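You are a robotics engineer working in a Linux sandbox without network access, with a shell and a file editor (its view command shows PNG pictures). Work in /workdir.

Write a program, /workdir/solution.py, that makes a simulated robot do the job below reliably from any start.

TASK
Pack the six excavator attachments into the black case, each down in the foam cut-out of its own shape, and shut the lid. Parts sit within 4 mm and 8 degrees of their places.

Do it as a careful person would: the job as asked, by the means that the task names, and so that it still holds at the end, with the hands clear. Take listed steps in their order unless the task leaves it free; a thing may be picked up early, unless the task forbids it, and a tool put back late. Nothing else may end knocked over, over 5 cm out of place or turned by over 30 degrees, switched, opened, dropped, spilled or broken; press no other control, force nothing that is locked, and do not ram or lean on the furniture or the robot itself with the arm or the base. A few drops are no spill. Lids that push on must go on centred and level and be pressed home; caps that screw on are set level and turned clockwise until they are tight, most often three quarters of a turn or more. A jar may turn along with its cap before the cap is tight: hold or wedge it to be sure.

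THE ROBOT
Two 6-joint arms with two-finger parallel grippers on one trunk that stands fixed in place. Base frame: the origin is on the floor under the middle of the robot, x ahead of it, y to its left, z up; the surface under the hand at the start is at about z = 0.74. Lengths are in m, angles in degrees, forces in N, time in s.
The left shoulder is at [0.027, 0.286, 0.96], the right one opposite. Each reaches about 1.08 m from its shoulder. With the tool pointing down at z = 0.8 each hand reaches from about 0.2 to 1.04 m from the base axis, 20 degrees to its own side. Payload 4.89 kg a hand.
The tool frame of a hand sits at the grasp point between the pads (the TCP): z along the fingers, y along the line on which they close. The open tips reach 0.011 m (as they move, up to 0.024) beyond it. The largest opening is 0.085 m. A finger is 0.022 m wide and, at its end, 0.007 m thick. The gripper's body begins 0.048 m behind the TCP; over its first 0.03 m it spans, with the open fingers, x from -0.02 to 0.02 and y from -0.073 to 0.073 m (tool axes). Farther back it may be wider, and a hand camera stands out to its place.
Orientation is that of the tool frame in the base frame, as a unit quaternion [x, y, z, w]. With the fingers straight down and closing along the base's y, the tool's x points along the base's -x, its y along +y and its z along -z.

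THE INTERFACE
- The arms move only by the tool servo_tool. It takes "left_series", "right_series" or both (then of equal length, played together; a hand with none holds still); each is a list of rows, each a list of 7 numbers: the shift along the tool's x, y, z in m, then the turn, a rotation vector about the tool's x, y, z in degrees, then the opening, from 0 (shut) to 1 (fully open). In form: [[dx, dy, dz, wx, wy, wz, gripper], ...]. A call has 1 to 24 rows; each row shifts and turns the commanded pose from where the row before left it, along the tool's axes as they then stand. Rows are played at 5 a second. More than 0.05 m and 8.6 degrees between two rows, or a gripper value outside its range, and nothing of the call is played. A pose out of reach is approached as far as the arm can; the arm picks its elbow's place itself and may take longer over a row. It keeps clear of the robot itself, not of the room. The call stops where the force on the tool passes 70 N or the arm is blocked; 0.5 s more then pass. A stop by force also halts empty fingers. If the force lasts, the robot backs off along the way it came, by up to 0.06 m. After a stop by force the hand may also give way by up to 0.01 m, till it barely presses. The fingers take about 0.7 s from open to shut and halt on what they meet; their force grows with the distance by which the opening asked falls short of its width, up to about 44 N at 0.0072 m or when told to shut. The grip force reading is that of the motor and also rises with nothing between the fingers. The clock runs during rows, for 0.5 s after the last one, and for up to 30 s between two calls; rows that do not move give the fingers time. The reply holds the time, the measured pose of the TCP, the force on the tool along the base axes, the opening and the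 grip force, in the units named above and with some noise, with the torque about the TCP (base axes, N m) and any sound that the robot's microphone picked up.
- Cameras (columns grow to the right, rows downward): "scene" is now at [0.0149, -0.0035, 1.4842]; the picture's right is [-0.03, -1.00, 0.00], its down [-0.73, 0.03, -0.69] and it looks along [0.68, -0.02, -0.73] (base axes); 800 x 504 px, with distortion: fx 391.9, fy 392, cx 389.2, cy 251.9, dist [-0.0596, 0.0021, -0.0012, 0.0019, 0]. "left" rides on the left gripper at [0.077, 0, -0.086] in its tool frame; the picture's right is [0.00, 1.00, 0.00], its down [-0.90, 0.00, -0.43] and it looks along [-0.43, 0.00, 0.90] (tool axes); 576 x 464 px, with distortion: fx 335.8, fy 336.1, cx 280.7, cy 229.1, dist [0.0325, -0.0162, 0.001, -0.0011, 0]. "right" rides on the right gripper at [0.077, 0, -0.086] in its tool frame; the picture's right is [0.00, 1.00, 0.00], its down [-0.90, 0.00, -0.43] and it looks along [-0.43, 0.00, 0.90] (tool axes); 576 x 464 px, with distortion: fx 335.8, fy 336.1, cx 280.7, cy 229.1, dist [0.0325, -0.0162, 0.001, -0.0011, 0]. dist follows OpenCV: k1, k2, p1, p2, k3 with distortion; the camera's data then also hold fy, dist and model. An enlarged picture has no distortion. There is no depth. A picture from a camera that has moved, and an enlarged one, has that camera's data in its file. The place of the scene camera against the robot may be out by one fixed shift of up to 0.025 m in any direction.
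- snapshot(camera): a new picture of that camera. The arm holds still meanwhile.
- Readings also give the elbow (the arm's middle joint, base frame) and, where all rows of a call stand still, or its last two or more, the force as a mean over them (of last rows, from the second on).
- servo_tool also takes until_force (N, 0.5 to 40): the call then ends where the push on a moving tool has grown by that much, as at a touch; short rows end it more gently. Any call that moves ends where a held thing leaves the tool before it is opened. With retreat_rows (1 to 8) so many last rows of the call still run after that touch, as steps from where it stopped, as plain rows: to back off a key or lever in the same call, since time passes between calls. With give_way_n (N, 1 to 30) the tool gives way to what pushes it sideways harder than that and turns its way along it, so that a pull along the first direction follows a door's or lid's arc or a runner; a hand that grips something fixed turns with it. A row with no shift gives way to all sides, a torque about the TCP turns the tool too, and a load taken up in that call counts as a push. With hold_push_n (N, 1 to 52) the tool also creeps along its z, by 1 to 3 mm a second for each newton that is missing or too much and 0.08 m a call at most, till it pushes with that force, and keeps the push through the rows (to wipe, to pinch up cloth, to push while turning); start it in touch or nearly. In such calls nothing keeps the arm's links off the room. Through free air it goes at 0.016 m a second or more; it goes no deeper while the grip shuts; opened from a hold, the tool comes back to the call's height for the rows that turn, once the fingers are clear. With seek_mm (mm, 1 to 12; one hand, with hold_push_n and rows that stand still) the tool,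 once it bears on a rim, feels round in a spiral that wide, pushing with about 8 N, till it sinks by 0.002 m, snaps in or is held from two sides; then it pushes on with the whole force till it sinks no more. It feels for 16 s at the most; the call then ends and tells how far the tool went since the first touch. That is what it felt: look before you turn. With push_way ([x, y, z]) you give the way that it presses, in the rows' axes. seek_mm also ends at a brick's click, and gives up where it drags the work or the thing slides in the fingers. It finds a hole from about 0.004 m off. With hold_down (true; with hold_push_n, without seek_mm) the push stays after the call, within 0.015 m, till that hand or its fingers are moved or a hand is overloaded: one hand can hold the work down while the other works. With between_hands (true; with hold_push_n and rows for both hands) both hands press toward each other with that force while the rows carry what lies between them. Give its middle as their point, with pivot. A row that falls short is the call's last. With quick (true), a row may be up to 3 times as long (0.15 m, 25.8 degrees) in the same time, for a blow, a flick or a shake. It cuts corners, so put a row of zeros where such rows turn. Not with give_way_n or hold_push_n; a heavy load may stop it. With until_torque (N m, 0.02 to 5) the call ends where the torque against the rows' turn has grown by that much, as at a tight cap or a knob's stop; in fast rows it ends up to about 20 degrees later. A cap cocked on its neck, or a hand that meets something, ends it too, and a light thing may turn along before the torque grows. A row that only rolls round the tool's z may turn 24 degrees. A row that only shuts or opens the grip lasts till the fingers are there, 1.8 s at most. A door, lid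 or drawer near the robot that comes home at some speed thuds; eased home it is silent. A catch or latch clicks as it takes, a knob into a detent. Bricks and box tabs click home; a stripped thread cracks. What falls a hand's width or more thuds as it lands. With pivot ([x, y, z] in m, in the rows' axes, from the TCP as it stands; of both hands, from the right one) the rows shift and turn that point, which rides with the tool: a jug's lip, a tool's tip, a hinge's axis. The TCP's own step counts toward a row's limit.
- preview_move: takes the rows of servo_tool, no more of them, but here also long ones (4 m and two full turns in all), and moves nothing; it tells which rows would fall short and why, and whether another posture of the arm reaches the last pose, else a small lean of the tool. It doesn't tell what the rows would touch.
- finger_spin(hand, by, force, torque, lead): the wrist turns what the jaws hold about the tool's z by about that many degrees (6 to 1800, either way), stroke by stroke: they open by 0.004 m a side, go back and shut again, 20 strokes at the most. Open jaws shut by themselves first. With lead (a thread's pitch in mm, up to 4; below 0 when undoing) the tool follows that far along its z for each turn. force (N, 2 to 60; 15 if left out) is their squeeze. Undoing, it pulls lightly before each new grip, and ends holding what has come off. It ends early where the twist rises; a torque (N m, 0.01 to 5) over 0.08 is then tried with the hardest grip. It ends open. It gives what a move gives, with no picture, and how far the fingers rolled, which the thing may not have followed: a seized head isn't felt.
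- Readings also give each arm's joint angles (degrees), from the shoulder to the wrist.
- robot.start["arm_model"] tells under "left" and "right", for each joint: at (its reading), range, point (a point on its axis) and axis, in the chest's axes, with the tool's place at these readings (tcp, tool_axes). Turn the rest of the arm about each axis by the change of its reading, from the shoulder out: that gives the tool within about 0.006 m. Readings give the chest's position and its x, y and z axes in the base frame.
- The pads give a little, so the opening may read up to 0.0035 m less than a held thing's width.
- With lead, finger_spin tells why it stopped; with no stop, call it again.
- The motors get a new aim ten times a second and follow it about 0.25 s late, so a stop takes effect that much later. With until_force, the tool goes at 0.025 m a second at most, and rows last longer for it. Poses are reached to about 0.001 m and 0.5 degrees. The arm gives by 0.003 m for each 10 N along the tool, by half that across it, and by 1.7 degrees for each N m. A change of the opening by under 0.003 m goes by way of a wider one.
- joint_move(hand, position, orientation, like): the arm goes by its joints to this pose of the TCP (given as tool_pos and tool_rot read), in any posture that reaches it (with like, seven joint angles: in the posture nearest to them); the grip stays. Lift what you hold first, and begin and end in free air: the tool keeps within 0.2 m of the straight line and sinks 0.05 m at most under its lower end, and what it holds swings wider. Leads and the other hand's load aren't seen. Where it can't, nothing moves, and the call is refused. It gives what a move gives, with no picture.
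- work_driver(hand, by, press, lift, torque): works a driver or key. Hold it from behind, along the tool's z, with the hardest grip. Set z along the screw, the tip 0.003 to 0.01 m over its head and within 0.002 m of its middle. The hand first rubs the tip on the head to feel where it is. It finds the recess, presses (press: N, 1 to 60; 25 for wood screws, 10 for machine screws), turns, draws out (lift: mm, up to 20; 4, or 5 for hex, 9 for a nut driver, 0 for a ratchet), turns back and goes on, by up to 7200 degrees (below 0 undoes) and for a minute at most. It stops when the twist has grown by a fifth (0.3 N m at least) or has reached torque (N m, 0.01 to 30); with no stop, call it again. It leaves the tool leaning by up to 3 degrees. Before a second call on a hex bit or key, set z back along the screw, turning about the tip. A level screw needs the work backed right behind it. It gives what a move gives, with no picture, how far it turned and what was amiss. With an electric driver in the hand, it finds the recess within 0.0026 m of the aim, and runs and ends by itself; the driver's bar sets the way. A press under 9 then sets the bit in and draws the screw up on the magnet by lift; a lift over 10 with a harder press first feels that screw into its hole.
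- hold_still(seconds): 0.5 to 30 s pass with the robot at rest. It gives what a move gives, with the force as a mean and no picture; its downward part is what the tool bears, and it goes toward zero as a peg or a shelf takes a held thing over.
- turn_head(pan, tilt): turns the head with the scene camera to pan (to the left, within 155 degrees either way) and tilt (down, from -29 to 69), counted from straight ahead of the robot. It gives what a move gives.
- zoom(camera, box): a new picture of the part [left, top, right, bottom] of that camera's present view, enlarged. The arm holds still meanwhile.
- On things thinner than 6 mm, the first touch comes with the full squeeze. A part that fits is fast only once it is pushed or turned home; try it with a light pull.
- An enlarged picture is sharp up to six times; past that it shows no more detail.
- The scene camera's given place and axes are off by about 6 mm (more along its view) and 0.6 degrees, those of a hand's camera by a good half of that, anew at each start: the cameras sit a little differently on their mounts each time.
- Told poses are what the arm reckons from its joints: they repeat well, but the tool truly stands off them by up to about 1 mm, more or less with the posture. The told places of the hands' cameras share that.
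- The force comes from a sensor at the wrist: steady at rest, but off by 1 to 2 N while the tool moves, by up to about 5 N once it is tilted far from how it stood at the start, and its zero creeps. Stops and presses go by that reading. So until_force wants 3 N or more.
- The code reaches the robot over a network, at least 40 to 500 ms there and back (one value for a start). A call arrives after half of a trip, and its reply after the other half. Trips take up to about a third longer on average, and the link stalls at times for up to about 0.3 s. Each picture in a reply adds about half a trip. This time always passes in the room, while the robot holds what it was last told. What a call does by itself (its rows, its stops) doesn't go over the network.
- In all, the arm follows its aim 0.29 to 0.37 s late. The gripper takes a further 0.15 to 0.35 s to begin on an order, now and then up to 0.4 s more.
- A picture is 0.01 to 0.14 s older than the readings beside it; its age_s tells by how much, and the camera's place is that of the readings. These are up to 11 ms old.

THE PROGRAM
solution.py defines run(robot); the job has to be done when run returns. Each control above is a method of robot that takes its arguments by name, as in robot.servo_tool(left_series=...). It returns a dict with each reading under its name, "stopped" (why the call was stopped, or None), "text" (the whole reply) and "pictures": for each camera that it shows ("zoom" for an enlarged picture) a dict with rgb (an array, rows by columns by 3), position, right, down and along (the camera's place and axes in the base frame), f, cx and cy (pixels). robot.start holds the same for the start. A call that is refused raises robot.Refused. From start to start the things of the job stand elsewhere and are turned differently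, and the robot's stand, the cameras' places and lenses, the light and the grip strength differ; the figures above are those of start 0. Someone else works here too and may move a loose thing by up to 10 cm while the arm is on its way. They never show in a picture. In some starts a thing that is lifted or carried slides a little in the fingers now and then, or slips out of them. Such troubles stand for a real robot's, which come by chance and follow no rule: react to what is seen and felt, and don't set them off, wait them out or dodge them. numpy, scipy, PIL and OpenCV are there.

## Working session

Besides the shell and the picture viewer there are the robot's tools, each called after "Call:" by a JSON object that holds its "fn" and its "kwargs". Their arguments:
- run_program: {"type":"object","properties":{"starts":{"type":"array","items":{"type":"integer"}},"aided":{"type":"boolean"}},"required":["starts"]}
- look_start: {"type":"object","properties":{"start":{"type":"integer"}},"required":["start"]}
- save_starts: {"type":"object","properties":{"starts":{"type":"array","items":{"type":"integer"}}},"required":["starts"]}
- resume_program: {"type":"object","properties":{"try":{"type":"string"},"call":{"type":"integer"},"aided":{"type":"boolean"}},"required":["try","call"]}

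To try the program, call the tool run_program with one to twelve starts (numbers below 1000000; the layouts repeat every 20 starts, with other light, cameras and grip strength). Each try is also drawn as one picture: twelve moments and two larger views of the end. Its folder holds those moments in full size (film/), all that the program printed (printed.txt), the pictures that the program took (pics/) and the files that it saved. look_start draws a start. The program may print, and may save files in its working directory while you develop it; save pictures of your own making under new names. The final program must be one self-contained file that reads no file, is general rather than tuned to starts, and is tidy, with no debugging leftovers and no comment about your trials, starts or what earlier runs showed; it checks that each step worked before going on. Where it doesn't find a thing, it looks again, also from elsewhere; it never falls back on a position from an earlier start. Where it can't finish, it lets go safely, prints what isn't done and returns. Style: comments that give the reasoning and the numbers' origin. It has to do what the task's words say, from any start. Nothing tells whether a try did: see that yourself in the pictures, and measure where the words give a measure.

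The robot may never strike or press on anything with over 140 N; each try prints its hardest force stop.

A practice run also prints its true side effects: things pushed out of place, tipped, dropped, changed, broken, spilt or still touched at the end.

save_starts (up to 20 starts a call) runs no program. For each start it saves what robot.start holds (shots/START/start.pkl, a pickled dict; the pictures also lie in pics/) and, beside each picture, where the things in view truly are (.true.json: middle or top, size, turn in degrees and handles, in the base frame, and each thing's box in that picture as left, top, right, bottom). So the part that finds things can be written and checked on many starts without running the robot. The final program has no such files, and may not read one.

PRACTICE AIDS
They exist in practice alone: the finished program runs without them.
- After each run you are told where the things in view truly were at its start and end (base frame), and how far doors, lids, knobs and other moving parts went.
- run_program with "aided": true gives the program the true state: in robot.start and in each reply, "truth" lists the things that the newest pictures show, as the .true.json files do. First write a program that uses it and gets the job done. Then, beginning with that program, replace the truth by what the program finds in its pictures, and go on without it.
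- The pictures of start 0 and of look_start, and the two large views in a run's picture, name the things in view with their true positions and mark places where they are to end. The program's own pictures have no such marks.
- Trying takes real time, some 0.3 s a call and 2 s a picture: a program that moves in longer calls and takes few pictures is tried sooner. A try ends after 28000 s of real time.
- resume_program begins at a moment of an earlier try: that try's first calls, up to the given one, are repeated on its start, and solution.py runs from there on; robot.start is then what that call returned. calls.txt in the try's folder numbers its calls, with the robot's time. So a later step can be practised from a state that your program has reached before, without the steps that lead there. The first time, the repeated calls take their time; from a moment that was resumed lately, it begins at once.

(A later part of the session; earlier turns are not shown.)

```bash
cd /workdir && sed -n 1,330p src/50_job.py
```

```text
# ------------------------------------------------------------------ the job

HIGH = 0.41  # over the table: the hands are then 13 cm above the open lid
STAND_OFF = 0.055  # from a grip back to where the hand looks at the part; the tips are over the tallest part
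LEANS = (0, 5, -5, 10, -10, 15, -15, 20, -20, 25, -25, 30, -30)
# Where there is no room to come square on, the pads may meet a part askew: it rights itself as they close.
CANTS = (0, 4, -4, 8, -8)
# Places from which a hand looks over its half of the table: x, y to its own side, height, lean to the middle.
LOOKOUTS = [(0.66, 0.34, HIGH, 0), (0.66, 0.17, HIGH, 10), (0.8, 0.33, 0.34, 12), (0.48, 0.2, HIGH, 0),
            (0.55, 0.48, HIGH, 0)]

# A way to move a part: the tool's poses at both ends, the part's pose in the tool, and whether it is
# only set down on the table, to be taken anew. Failures are counted under key.
Move = namedtuple("Move", "cost hand key width pick place held relay")


def lid_sweep(case, start, edge, slopes, swivel):
    """Lid angles, tool poses and openings that take the lid down with an edge (0: front, 1 or -1: a side) loose
    between the fingers. One finger pushes it until its own weight takes over, at about 70 degrees; then it rests
    on the other's pad. slopes are the tool's angles to the lid when that is open, half shut and shut: at the end
    the lower pad is a ramp, which lets the edge down as it draws away. swivel brings the start within reach."""
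    rests = np.array([(0, 0), (7.5, 0), (LIP[2] - LID_FRONT, LIP[4])]) * MM  # wall and lip: inwards, upwards
    if edge == 0:  # the lip lets the fingertip stay outside the case, and go on 4 mm past the end
        origin, last, depths = shift(y=LID_FRONT * MM), -1.1, ((3, 16), (-1 * MM, 15 * MM))
    else:  # the fingertip has to leave the gap when that is 7 mm
        origin, last = flat(edge * RIM_OUTSIDE[0] * MM, -0.17, 0, edge * 90), 2.4
        rests, depths = rests[:2], ((3, 6, 18), (5 * MM, 14 * MM, 22 * MM))
    # The last rows are 1 mm long, so that the lid comes home without a thud.
    angles = np.r_[np.arange(start, last + 11, -2.5), last + np.arange(10, 3, -1), last + np.linspace(3, 0, 13)]
    pads, needs = [], []  # the lower fingertip's frame, and the opening that the lid needs from there
    for angle in angles:
        slope = np.radians(np.interp(angle, (last, 55, LID_OPEN), slopes[::-1]))
        aside = swivel * np.sin(np.radians(min(angle, 90))) ** 2
        along, across = np.array([np.cos(slope), -np.sin(slope)]), np.array([np.sin(slope), np.cos(slope)])
        top = np.array([0, LID_THICK * MM])
        under = (rests @ across).min() - np.interp(angle, (75, 90), (0, 4 * MM))
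        depth = max(0, top @ along) + np.interp(angle, *depths)
        corner = depth + 11 * MM * abs(np.sin(np.radians(aside)))  # the deeper corner of a fingertip
        over = max(top @ across, (top[1] + corner * np.sin(slope)) / np.cos(slope))  # the top's edge or its face
        pad = frame(np.c_[(-1, 0, 0), (0, *across), (0, *along)], (0, *(along * depth + across * under)))
        pads.append(lid_frame(case, angle) @ origin @ pad @ turn("y", aside))
        needs.append(over - under + 6 * MM)
    outwards = -(case @ origin)[:3, 1]
    pads += [shift(*outwards * away) @ shift(z=-abs(edge) * min(away, 6 * MM)) @ pads[-1] for away in np.arange(1, 17) * MM]
    angles = np.r_[angles, np.zeros(16)].clip(0)
    # The opening changes once at most: small changes go by way of a wider one, which would drop the edge.
    early, late = np.max(needs, where=angles[:len(needs)] >= min(start, 48), initial=0), max(needs)
    openings = np.where((angles > 58) & (late - early > 6 * MM), early, late)
    return angles, np.array([pad @ shift(0, o / 2, -tip_reach(o)) for pad, o in zip(pads, openings)]), openings


class Job:
    def __init__(self, robot):
        self.robot = robot
        self.hands = [Hand(robot, name) for name in HANDS]
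        self.head = Camera("scene", robot.start["pictures"]["scene"])
        self.table_z, self.case, self.lid = TABLE_Z, None, LID_OPEN
        self.packed = {}  # the poses, in the case, of the parts that are down in it
        self.where = {}  # the poses of the other parts, as last seen
        self.trodden = []  # places where parts have lain: there is table under and between them
        self.trail = defaultdict(list)  # for each part, the places where it has lain or been carried
        self.failures = Counter()  # of (part, hand, grip)

    # -------------------------------------------------------------- what stands where

    def things(self, but=None, packed=True):
        """(pose, shape) of the lid and of the parts."""
        poses = {**self.where, **{name: self.case @ pose for name, pose in self.packed.items() if packed}}
        return [(lid_frame(self.case, self.lid), LID)] + [
            (poses[p.name], p.shape) for p in PARTS if p.name in poses and p is not but]

    def obstacles(self, hand, but=None, lid=True):
        """What hand has to keep off. With None for hand, the other arm is left out: it will make way."""
        other = [(np.eye(4), h.boxes()) for h in self.hands if hand not in (h, None)]
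        if self.case is None:  # then anything up to the lid's height may be anywhere
            return Obstacles(self.table_z + 0.27, other)
        return Obstacles(self.table_z, other + [(self.case, BASE_BOXES)]
                         + [(lid_frame(self.case, self.lid), LID_BOXES)] * lid
                         + [(pose, shape.prisms) for pose, shape in self.things(but)[1:]])

    def ground(self):
        """What must be table: all between the case and the places where parts have lain, and behind the case.
        The table's near edge may run right in front of them."""
        return ConvexHull([*self.trodden, *(pose[:2, 3] for pose in self.where.values()),
                           *carry(self.case, BASE.corners)[:, :2], *(self.case[:2, 3] + rect(0.3, 0.45, -0.3, 0.3))])

    def hazard(self, ground, points):
        """How bad it is to lose a part at these places; 1 low over open table. Near the ground's edge it may
        fall off the table, from high up it bounces far, and on the case's rim it topples."""
        height = np.maximum(0, points[..., 2] - self.table_z - 0.08)
        return (1 + 12 * np.logaddexp(0, beyond(ground, points) / 0.017) + 100 * height
                + 2 * (np.abs(off_case(self.case, points)) < 0.025))

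    def space(self, hand, but=None, load=None):
        return Space(hand.arm, self.obstacles(hand, but), hand.opening, load)

    def rest(self, hand):
        """Takes a hand up and out to its own side."""
        pose = flat(0.42, 0.56 * hand.side, self.table_z + HIGH, -45 * hand.side) @ DOWN
        if apart(hand.pose, pose)[0] > 0.02:
            hand.travel(pose, self.space(hand), 0.03)

    def make_way(self, hand):
        for other in self.hands:
            if other is not hand:
                self.rest(other)

    # -------------------------------------------------------------- looking

    def head_view(self):
        corners = [(*(WORK_MIDDLE + (WORK_HALF - 0.06) * s), self.table_z + z)
                   for s in itertools.product((1, -1), repeat=2) for z in (0, 0.05)]
        picture = self.robot.zoom(camera="scene", box=self.head.box(np.eye(4), corners))["pictures"]["zoom"]
        return View(picture, self.head, [(hand.pose, GRIPPER) for hand in self.hands])

    def table_views(self):
        """Pictures of the table from one place after another, for as long as they are asked for."""
        yield self.head_view()
        for x, y, height, lean in LOOKOUTS:
            for hand in self.hands:
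                pose = flat(x, y * hand.side, self.table_z + height, -90 * hand.side) @ DOWN @ turn("y", -lean)
                if y < 0.3 or self.case is not None:
                    self.make_way(hand)
                space = self.space(hand)
                if space.room(pose)[0] > 0.025:
                    hand.travel(pose, space, 0.03)
                    yield hand.look()

    def views_of(self, points, distances):
        """Pictures of these points: up to three from each hand, the nearer first, with as many of them in
        sight and the hand turned as many ways as can be."""
        middle, blockers = points.mean(0), self.things()[:1]
        for hand in sorted(self.hands, key=lambda h: np.linalg.norm(h.pose[:3, 3] - middle)):
            space, fingers, best = Space(hand.arm, self.obstacles(None), hand.opening), finger_shape(hand.opening), {}
            for yaw, lean, distance in itertools.product(range(-150, 151, 30), (0, 15, -15), distances):
                tool = turn("z", yaw) @ DOWN @ turn("y", lean)
                # The points go a little above the picture's middle, clear of the fingers.
                tool[:3, 3] = middle - carry(tool @ hand.camera.mount, (0, -0.12 * distance, distance))
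                if space.room(tool)[0] > 0.04:
                    pixels = hand.camera.pixels(tool, points)
                    shown = ((pixels > 0) & (pixels < hand.camera.size)).all(1) & ~hidden(
                        points, (tool @ hand.camera.mount)[:3, 3], blockers + [(tool, fingers)])
                    if yaw not in best or shown.mean() - 0.3 * distance > best[yaw][0]:
                        best[yaw] = shown.mean() - 0.3 * distance, tool

            def merit(yaws):
                return 2 * min(best[yaw][0] for yaw in yaws) - abs(np.exp(1j * np.radians(yaws)).mean())
            for yaw in sorted(max(itertools.combinations(best, min(3, len(best))), key=merit) if best else (),
                              key=lambda yaw: yaw * hand.side):
                self.make_way(hand)
                hand.travel(best[yaw][1], self.space(hand), 0.035)
                yield hand.look(middle + 1.5 * (points - middle))

    def case_views(self):
        grid = itertools.product(np.linspace(-0.14, 0.14, 9), np.linspace(-0.09, 0.09, 7), [FOAM * MM])
        return self.views_of(carry(self.case, list(grid)), (0.29, 0.36))

    def case_in(self, view, near=None):
        result = find_case(view, Foam(self.packed), self.table_z, near)
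        return result.pose if result.support > 0.55 and result.seen > 200 else None

    def follow_case(self, view, guess, blockers=()):
        """The case's pose as a close picture shows it. It is light and may have been nudged."""
        result = fit([view], Foam(self.packed), guess, spread((1.5, 1.5, 0.5), (0.1, 0.1, 0.5)), 3 * MM,
                     [*self.things(packed=False), *blockers])
        if result.support < 0.58 or apart(result.pose, guess)[0] > 4 * MM:
            raise Setback("the case is not where it was")
        if apart(result.pose, self.case)[0] > 2 * MM:  # less may be the arm's own error
            self.case = level(result.pose, self.table_z)
        return result.pose

    def survey(self):
        """Finds the case, measures it and the cameras' places, and notes the parts that were in sight."""
        for hand in self.hands:
            hand.move(shift(z=max(0.0, self.table_z + HIGH - hand.pose[2, 3])) @ hand.aim)
        views, cases = [], []
        for view in self.table_views():
            views.append(view)
            cases.append(self.case_in(view))
            if len(views) >= 3 and any(case is not None for case in cases):
                break
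        else:
            raise Setback("the open case was not found")
        self.case = level([case for case in cases if case is not None][-1], self.table_z)
        sightings = []
        for view in self.case_views():
            case = self.case_in(view, self.case)
            if case is not None:
                sightings.append((view, fit([view], Foam(self.packed), case, spread(5, 2), 2 * MM, self.things()).pose))
        # If the case was moved meanwhile, only the later pictures count.
        sightings = [(view, pose) for view, pose in sightings if apart(pose, sightings[-1][1])[0] < 0.02]
        if len(sightings) < 3:
            raise Setback("the case could not be measured")
        self.case = calibrate(sightings, self.table_z)
        self.table_z = self.case[2, 3]
        if cases[0] is not None:
            self.head.fix = inv(views[0].told) @ self.case @ inv(cases[0]) @ views[0].pose
        for part in PARTS:
            finds = [find for find in (self.sight(view, part) for view in views) if find]
            if finds:
                self.where[part.name] = max(finds, key=lambda f: f.merit).pose

    def sight(self, view, part, middle=WORK_MIDDLE, half=WORK_HALF):
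        """The part as this picture shows it standing upright, or None."""
        lid = self.things()[:1]
        finds = [find_part(view, part, place, self.case, lid)[0] for place in blobs(view, part, self.case, lid, middle, half)[:4]]
        finds = [f for f in finds if f.merit > 1.0 and f.support > 0.55 and tilt_of(f.pose) < 15]
        return max(finds, key=lambda f: f.merit, default=None)

    def inspect(self, part, place):
        """Looks closely at a place for the part, however it may lie. A wrong pose may fit one picture, but not three."""
        around = np.r_[ring(*place, part.shape.radius + 0.015), ring(*place, 0.02)]
        views = list(itertools.islice(self.views_of(np.insert(around, 2, self.table_z + 0.025, 1), (0.2, 0.26)), 3))
        lid = self.things()[:1]
        finds = [(find.merit, find.pose) for view in views for spot in blobs(view, part, self.case, lid, place, 0.11)[:2]
                 for find in find_part(view, part, spot, self.case, lid, any_way=True) if find.merit > 0.8]
        fits = [refine(views, part, pose, self.case, self.things()) for _, pose in leading(finds, 8, 10, 0.008)]
        best = max(fits, key=lambda f: f.support - tilt_of(f.pose) / 2500, default=None)
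        if best and best.support > 0.55:
            self.where[part.name] = best.pose

    def lost(self):
        return [part for part in PARTS if part.name not in self.packed and part.name not in self.where]

    def search(self):
        """Looks from place after place until it is known where every part is. A part that fell may have
        toppled, so patches of its colour are looked at closely, if within a bounce or a roll of its trail."""
        tried = defaultdict(list)
        for view in itertools.chain(self.table_views(), self.case_views()):
            for part in self.lost():
                find = self.sight(view, part)
                if find and (find.merit > 1.15 or not self.trail[part.name]):
                    self.where[part.name] = find.pose
                    continue
                places = blobs(view, part, self.case, self.things()[:1], WORK_MIDDLE, WORK_HALF)
                for place in sorted(places, key=lambda p: nearest(p, self.trail[part.name])):
                    if part in self.lost() and nearest(place, self.trail[part.name]) < 0.16 and nearest(place, tried[part.name]) > 0.04:
                        tried[part.name].append(place)
                        self.inspect(part, place)
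            if not self.lost():
                return

    def seated(self, view, case, part):
        """The part's pose in the case if the picture shows it down in its cut-out, within the 4 mm and 8 degrees
        asked for; else None. An empty cut-out has much the same edges, so the colour counts too."""
        seat, blockers = case @ part.seat, self.things(part) + [(case, BASE)]
        result = fit([view], part.shape, seat, spread(1.5, (2, 2, 3)), 3 * MM, blockers)
        likeness = Clues(view, part, seat[:2, 3], case, self.things()[:1]).judge(result.pose)
        distance, angle = apart(result.pose, seat)
        if (result.support + 0.3 * likeness > 0.75 and distance < 3.2 * MM
                and (tilt_of(result.pose) if part.name == "magnet" else angle) < 6):
            return inv(case) @ fit([view], part.shape, seat, spread((1, 1, 0.1), (0.1, 0.1, 2)), 2.5 * MM, blockers).pose
        return None

    def review(self):
        """Looks where the case stands now and which parts are down in it."""
        confirmed, seen = {}, False
        for view in self.case_views():
            case = self.case_in(view, self.case)
            if case is not None:
                with suppress(Setback):
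                    case, seen = self.follow_case(view, level(case, self.table_z)), True
                    poses = {part.name: self.seated(view, case, part) for part in PARTS if part.name not in self.where}
                    confirmed.update({name: pose for name, pose in poses.items() if pose is not None})
            if seen and confirmed.keys() >= self.packed.keys():
                break
        if not seen:
            raise Setback("the case is not where it was")
        self.packed = confirmed

    # -------------------------------------------------------------- choosing a move

    def rate(self, part, pose, taking, cants=(0,)):
        """For each hand, grip, flip and lean: the tool's pose to take the part from pose or to leave it
        there, and how awkward that is."""
        obstacles, tools, costs = self.obstacles(None, part), [], []
        for hand, grip in itertools.product(self.hands, part.grips):
            space = Space(hand.arm, obstacles, grip.width * MM + (REACH_IN if taking else LET_GO))
            grips = np.array([grip_frame(grip, flip, lean) for flip in (0, 180) for lean in LEANS])
            tips = shift(z=tip_reach(grip.width * MM))
            at = np.array([pose @ turn("z", t) @ grips @ tips @ turn("x", cant) @ inv(tips) for t in part.turns for cant in cants])
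            stages = [at, shift(z=0.02) @ at, at @ shift(z=-STAND_OFF) if taking else shift(z=0.04) @ at]
            cost = space.strain(stages).max(0) + 1.2 * np.abs(np.resize(cants, (len(at), 1)))
            best = cost.argmin(0), np.arange(len(grips))
            tools += list(at[best])
            costs += list(cost[best])
        return np.array(tools), np.array(costs)

    def bias(self, hand, pick):
        """A hand keeps to its own side, and to where it already stands."""
        distance, angle = apart(pick @ shift(z=-STAND_OFF), hand.pose)
        return 2 - 4 * hand.side * pick[1, 3] - 2 * (distance < 0.03 and angle < 12)

    def spots(self, part):
        """Places on free table, where both hands reach well, at which the part could be set down."""
        grid = np.array(list(itertools.product(np.arange(0.4, 0.9, 0.02), np.arange(-0.5, 0.5, 0.02))))
        grid = grid[beyond(self.ground(), grid) < -0.02]
        # A ball on the table stands for the part; it keeps 25 mm from other things, for the fingers.
        obstacles = self.obstacles(None, part)
        obstacles.table_z = 0.0
        grid = grid[obstacles.room(np.c_[grid, np.tile((self.table_z + 0.03, part.shape.radius + 0.025), (len(grid), 1))]) > 0]
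        merits = -np.abs(grid[:, 1]) - np.maximum(grid[:, 0], 0.55) - 2 * np.maximum(beyond(self.ground(), grid), -0.06)
        return [place for _, place in leading(zip(merits, (shift(*xy, self.table_z) for xy in grid)), 8, distance=0.08)]

    def level_moves(self, part):
        """The best move to the cut-out, and, if that is awkward, moves to spots from which it goes better."""
        holds = list(itertools.product(self.hands, part.grips, (0, 180), LEANS))
        keys = [(part.name, hand.name, grip) for hand, grip, _, _ in holds]
        # Leaning pads touch less of the part.
        own = np.array([grip.penalty + lean ** 2 / 150 + 4 * self.failures[key] for key, (_, grip, _, lean) in zip(keys, holds)])
        picks, to_pick = self.rate(part, self.where[part.name], True, CANTS)
        to_pick += own + [self.bias(hand, pick) for (hand, *_), pick in zip(holds, picks)]
        if np.isinf(to_pick).all():
            return []

        def best(places, costs, relay):
            k = costs.argmin()
            hand, grip, flip, lean = holds[k]
            return Move(costs[k], hand, keys[k], grip.width * MM, picks[k], places[k], inv(grip_frame(grip, flip, lean)), relay)
        places, to_place = self.rate(part, self.case @ part.seat, False)
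        moves = [best(places, to_pick + to_place, False)]
        if moves[0].cost > to_pick.min() + (own + to_place).min() + RELAY_COST:
            for spot, yaw in itertools.product(self.spots(part), np.arange(0, 360 / len(part.turns), 45)):
                tools, at_spot = self.rate(part, spot @ turn("z", yaw), True)
                moves.append(best(tools, to_pick + at_spot + RELAY_COST + (own + at_spot + to_place).min(), True))
        return moves

    def turning_moves(self, part):
```

```bash
cd /workdir && sed -n 330,640p src/50_job.py
```

```text
    def turning_moves(self, part):
        """Moves for a part that has toppled: it is gripped as it lies, turned, and set down on a free spot.
        If it is not upright then, it has to face so that a hand can take it for the next turn."""
        pose, obstacles, turning = self.where[part.name], self.obstacles(None, part), Turning(part)
        headings = np.array([spot @ turn("z", yaw) for spot in self.spots(part) for yaw in range(0, 360, 30)]).reshape(-1, 4, 4)

        def strain(hand, k, poses):
            tools = poses @ turning.grips[k][0]
            return 0.6 * Space(hand.arm, obstacles, turning.grips[k][1] + REACH_IN).strain([tools, tools @ shift(z=-STAND_OFF)]).max(0)

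        @lru_cache(None)
        def next_turn(i):
            costs = turning.taking[:, i]
            return np.min([strain(hand, k, headings @ turning.attitudes[i]) + costs[k] - costs.min()
                           for k in costs.argsort()[:6] for hand in self.hands], 0)
        options, moves = [], []
        for (k, (tool, _, penalty)), hand in itertools.product(enumerate(turning.grips), self.hands):
            lean = 180 - tilt_of(pose @ tool)
            if lean < 75:
                cost = (strain(hand, k, pose) + penalty / 2 + (lean / 32) ** 2 + self.bias(hand, pose @ tool)
                        + 6 * self.failures[part.name, hand.name, k] + 2 * RELAY_COST)
                options += [(cost + turning.leaving[k, i], hand, k, i) for i in turning.leaving[k].argsort()[:2]]
        for cost, hand, k, i in sorted(options, key=lambda option: option[0])[:40 * bool(len(headings))]:
            if np.isfinite(cost):
                (tool, width, _), goals = turning.grips[k], headings @ turning.attitudes[i]
                costs = (strain(hand, k, goals) + (0 if turning.upright[i] else next_turn(i))
                         + self.hazard(self.ground(), headings[:, :3, 3]) + [np.dot(apart(goal, pose), (3, 1 / 90)) for goal in goals])
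                moves.append(Move(cost + costs.min(), hand, (part.name, hand.name, k), width, pose @ tool,
                                  goals[costs.argmin()] @ tool, inv(tool), True))
        return moves

    def choose(self, part):
        moves = self.level_moves(part)
        if not moves or (tilt_of(self.where[part.name]) > 15 and min(move.cost for move in moves) > 25):
            moves += self.turning_moves(part)
        move = min(moves, key=lambda m: m.cost, default=None)
        if move is None or np.isinf(move.cost):
            del self.where[part.name]  # it may have been seen wrongly
            raise Setback(f"no hand has room to take the {part.name} to its place")
        return move

    # -------------------------------------------------------------- one part

    def find_again(self, view, part):
        """Brings the poses of the part and of its neighbours up to date from a close picture."""
        known = self.where.pop(part.name)
        self.trail[part.name].append(known[:2, 3])
        result = refine([view], part, known, self.case, self.things())
        for other in PARTS:
            if other.name not in self.packed and (other is not part or result.support < 0.7):
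                find = self.sight(view, other, known[:2, 3], 0.2)
                if find and (find.support > result.support if other is part else find.merit > 1.15):
                    self.where[other.name] = find.pose
        if part.name not in self.where and result.support > 0.58:
            self.where[part.name] = result.pose

    def take(self, part):
        """Grips the part. It may have been moved meanwhile, so it is found anew from just above."""
        seen_by = None
        for _ in range(6):
            move = self.choose(part)
            hand, above = move.hand, move.pick @ shift(z=-STAND_OFF)
            distance, angle = apart(hand.pose, above)
            self.make_way(hand)
            if abs(hand.asked - move.width - REACH_IN) > 1 * MM:
                hand.fingers(move.width + REACH_IN)
            hand.travel(above, self.space(hand))
            if seen_by is hand and distance < 0.03 and angle < 15:
                break
            self.find_again(hand.look(), part)
            if part in self.lost():
                self.failures[move.key] += 1  # should it be there after all, another grip gives another view
                self.inspect(part, self.trail[part.name][-1])
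                raise Setback(f"the {part.name} was not found as it was last seen")
            seen_by = hand
        else:
            raise Setback(f"the {part.name} keeps changing its place")
        pose = self.where[part.name]
        if hand.move(move.pick, until_force=6):
            result = fit([hand.look()], part.shape, pose, spread((3, 3, 1.5), (1, 1, 3)), 3 * MM, self.things(part) + [(self.case, BASE)])
            if result.support > 0.5 and apart(result.pose, pose)[0] < 3.5 * MM:
                hand.fingers(0.0)
                # The pads give by up to 3.5 mm.
                if -5 * MM < hand.opening - move.width < 3 * MM:
                    self.trodden.append(self.where.pop(part.name)[:2, 3])
                    return move
                hand.fingers(move.width + REACH_IN)
        self.failures[move.key] += 0.3
        hand.move(above)
        raise Setback(f"the {part.name} could not be gripped")

    def hold_in(self, view, hand, part, held):
        """The part's pose in the tool. It can slide between the pads and swing about the line through them."""
        pads = hand.pose @ shift(z=tip_reach(hand.opening) - 6 * MM)

        def trial(pose, change=np.eye(4)):
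            return fit([view], part.shape, pads @ change @ inv(pads) @ pose, spread((3, 0.7, 2), (0.7, 4, 2)), 3 * MM,
                       self.things(), pads)
        best = trial(hand.pose @ held)
        if best.support < 0.7:
            changes = [shift(x * MM, 0, z * MM) @ turn("y", swing)
                       for x, z, swing in itertools.product((-10, -5, 0, 5, 10), (-5, 0, 5), range(-24, 25, 8))]
            changes += [turn(axis, angle) for axis in "xz" for angle in (-8, -4, 4, 8)]
            best = trial(max((trial(hand.pose @ held, change) for change in changes), key=lambda f: f.support).pose)
        if best.support < 0.55:
            raise Setback(f"the {part.name} does not sit in the fingers as it was taken")
        return inv(hand.pose) @ best.pose

    def bring(self, hand, part, held, goal):
        """Lifts the part and carries it to just over the goal, no higher than the things around it ask for."""
        space = self.space(hand, load=(held, part.shape))
        tools = np.array([shift(z=lift) @ goal @ inv(held) for lift in np.arange(0.026, 0.08, 0.004)])
        lifted, over = shift(z=0.02) @ hand.aim, tools[np.argmax(np.minimum(space.room(tools), 0.013))]
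        corners = Route(space, lifted, over, 0.013, partial(self.hazard, self.ground())).corners()
        if not hand.move(lifted, 0.01) or not hand.holding():
            raise Setback(f"the {part.name} could not be lifted")
        hand.follow(corners, 0.03)

    def insert(self, part, move):
        """Lowers the held part into its cut-out. Part and foam are measured in one picture, so that
        the errors of the arm and of the camera's place drop out."""
        hand, held = move.hand, move.held
        seat = inv(self.case) @ move.place @ held
        self.bring(hand, part, held, self.case @ seat)
        over = shift(z=(FOAM - FLOOR + 5) * MM)
        # If it lands on the foam, it is tried again a little to each side.
        offsets = [(0, 0), (0, 0), (1, 0), (-1, 0), (0, 1), (0, -1)]
        for _ in range(12):
            view = hand.look()
            held = self.hold_in(view, hand, part, held)
            goal = self.follow_case(view, self.case, [(hand.pose @ held, part.shape)]) @ seat
            tool = goal @ shift(*np.array(offsets[0]) * 1.2 * MM) @ inv(held)
            fingers, rest, spare, _ = self.space(hand).gaps([tool, over @ tool])
            if fingers.min() < -2 * MM or rest.min() < 3 * MM or spare.min() < 1 * MM:
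                raise Setback(f"the {part.name} has slid too far in the fingers")
            distance, angle = apart(hand.pose, over @ tool)
            if not hand.move(over @ tool, 0.01, until_force=5):
                break
            if distance > 4 * MM or angle > 3:
                continue
            # Rows of 1.5 mm keep the push small: the arm stops 0.3 s late.
            hand.move(shift(z=-1.5 * MM) @ tool, 1.5 * MM, until_force=5)
            if (hand.pose @ held)[2, 3] - goal[2, 3] < 4 * MM or not hand.holding():
                return
            hand.move(over @ tool, 0.01)
            offsets.pop(0)
            if not offsets:
                break
        raise Setback(f"the {part.name} does not go into its cut-out")

    def set_down(self, hand, part, held):
        """Lowers the part until it touches, and lets go."""
        if hand.holding():
            foot = carry(hand.pose @ held, part.shape.corners)[:, 2].min()
            hand.move(shift(z=self.table_z - foot - 2 * MM) @ hand.aim, 2 * MM, until_force=5)
        if hand.holding():
            pose = hand.pose @ held
            self.where[part.name] = level(pose, self.table_z) if tilt_of(pose) < 60 else pose
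            hand.fingers(hand.opening + 2 * MM + LET_GO)
        hand.move(hand.aim @ shift(z=-STAND_OFF), 0.008)

    def put_aside(self, hand, part, held):
        """Sets the part down on the nearest free spot; where it is, if there is no way to one."""
        goals = [spot @ turn("z", yaw) for spot in self.spots(part) for yaw in range(0, 360, 30)]
        space = Space(hand.arm, self.obstacles(hand), hand.opening + LET_GO)
        costs = [space.strain(goal @ inv(held)) + np.dot(apart(goal, hand.pose @ held), (20, 1 / 60)) for goal in goals]
        if np.isfinite(costs).any():
            with suppress(Setback):
                self.bring(hand, part, held, goals[np.argmin(costs)])
        self.set_down(hand, part, held)

    def pack(self, part):
        """One move of a part: into its cut-out, or to a better spot."""
        move = self.take(part)
        hand, first = move.hand, len(move.hand.track)
        try:
            if move.relay:
                self.failures[move.key] += 0.5  # should the part end up as it was, another way is tried
                self.bring(hand, part, move.held, move.place @ move.held)
                return self.set_down(hand, part, move.held)
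            self.insert(part, move)
        except Setback:
            if not hand.holding():
                hand.move(shift(z=0.04) @ hand.aim)
                raise Setback(f"the {part.name} slipped out") from None
            self.failures[move.key] += 1
            self.put_aside(hand, part, move.held)
            raise
        finally:
            self.trail[part.name] += hand.track[first:]
        if hand.holding():
            hand.fingers(hand.opening + 2 * MM + LET_GO)
        hand.move(shift(z=0.04) @ hand.aim, 0.015)
        view = hand.look()
        pose = self.seated(view, self.follow_case(view, self.case, [(self.case @ part.seat, part.shape)]), part)
        if pose is None:
            raise Setback(f"the {part.name} is not down in its cut-out")
        self.packed[part.name] = pose

    def pack_all(self):
        """Packs the parts in their order, which leaves the fingers most room. One that is lost or lies on
        the case comes first; one that keeps giving trouble waits until the others have had their turn."""
        def rank(part):
            urgent = part in self.lost() or off_case(self.case, carry(self.where[part.name], part.shape.corners)).min() < 0
            return tries[part.name] // 4 - urgent
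        tries, unsure = Counter(), False
        while max(tries.values(), default=0) < 16:
            waiting = [part for part in PARTS if part.name not in self.packed]
            try:
                if unsure or not waiting:
                    tries["review"] += 0.5
                    self.review()
                    unsure = False
                    if len(self.packed) == len(PARTS):
                        return
                    continue
                part = min(waiting, key=rank)
                tries[part.name] += 1
                if part in self.lost():
                    self.search()
                    tries[part.name] += 4 * (part in self.lost())  # three searches in vain are enough
                else:
                    self.pack(part)
            except Setback as setback:
                print("Setback:", setback)
                unsure = bool(self.lost()) or "case" in str(setback)
        raise Setback("the tries are used up")

    # -------------------------------------------------------------- the lid

    def lid_sweeps(self):
        """The sweeps that an arm can make, the plainest first."""
        kinds = [(0, (first, 0, last), swivel) for last in (55, 59, 48) for first in (0, -20, -35) for swivel in (0, 25, -25)]
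        kinds += [(edge, (first, middle, last), -edge * swivel) for last in (45, 52, 35)
                  for first, middle in ((0, 0), (20, 20), (32, 32), (41, 41), (-15, 0)) for swivel in (40, 55, 20) for edge in (1, -1)]
        obstacles, lid = self.obstacles(None, lid=False), Obstacles(-1.0, [(np.eye(4), LID_BOXES)])
        for kind in kinds:
            angles, sweep, openings = lid_sweep(self.case, self.lid, *kind)
            if openings[-1] > FULL_OPENING:
                continue
            to_lid = np.array([inv(lid_frame(self.case, angle)) for angle in angles])
            found = []
            for hand, flip in itertools.product(self.hands, (0, 180)):
                tools = sweep @ turn("z", flip)
                path = np.r_[[tools[0] @ shift(z=-0.045)], tools]
                fingers, rest, spare, roll = Space(hand.arm, obstacles, openings[-1]).gaps(path)
                if spare.min() > 0.01 and rest.min() > 9 * MM and fingers.min() > -3 * MM:
                    bodies = [np.r_[placed(T @ tool[None], hand_balls(opening)[FINGER_BALLS:])[0], placed(T[None], links)[0]]
                              for T, tool, opening, links in zip(to_lid, tools, openings, hand.arm.solve(tools)[2])]
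                    if lid.room(np.array(bodies)).min() > 0:
                        found.append((np.abs(roll).max() / 900 - spare.min(), hand, tools))
            if found:
                yield (*min(found, key=lambda f: f[0])[1:], openings, angles)

    def measure_lid(self):
        for view in self.case_views():
            angle, support = lid_angle(view, self.case, np.arange(0, LID_OPEN + 1, 2.5))
            if support > 0.55:
                self.lid = angle
                return
        raise Setback("the lid could not be seen")

    def shut_lid(self):
        if self.lid > 60:  # lower than that it sinks by itself
            hand, tools, openings, angles = next(self.lid_sweeps(), (None,) * 4)
            if hand is None:
                raise Setback("no hand can follow the lid")
            self.make_way(hand)
            hand.fingers(openings[0])
            hand.travel(tools[0] @ shift(z=-0.045), self.space(hand))
            if hand.move(tools[0], until_force=6):
                hand.play(tools[1:], openings[1:], until_force=20)
            reached = angles[np.argmin([apart(hand.pose, tool)[0] for tool in tools])]
            self.lid = reached if reached > 65 else 0.0
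            hand.fingers(FULL_OPENING)
            hand.move(hand.aim @ shift(z=-0.05))
        self.measure_lid()
        if self.lid > 1.0:  # 4 mm at the front edge
            raise Setback(f"the lid stands {self.lid:.0f} degrees open")


def attempt(step, tries=3):
    """Whether a step works within a few tries."""
    for _ in range(tries):
        try:
            step()
            return True
        except Setback as setback:
            print("Setback:", setback)
    return False


def run(robot):
    job = Job(robot)
    done = attempt(job.survey) and attempt(job.pack_all, 1) and attempt(job.shut_lid)
    for hand in job.hands:
        attempt(lambda: job.rest(hand))
    if done:
        print("All six parts are packed and the lid is shut.")
    else:
        print("Not done:", *(f"the {part.name} is not packed;" for part in PARTS if part.name not in job.packed),
              "the lid is not shut.")
```

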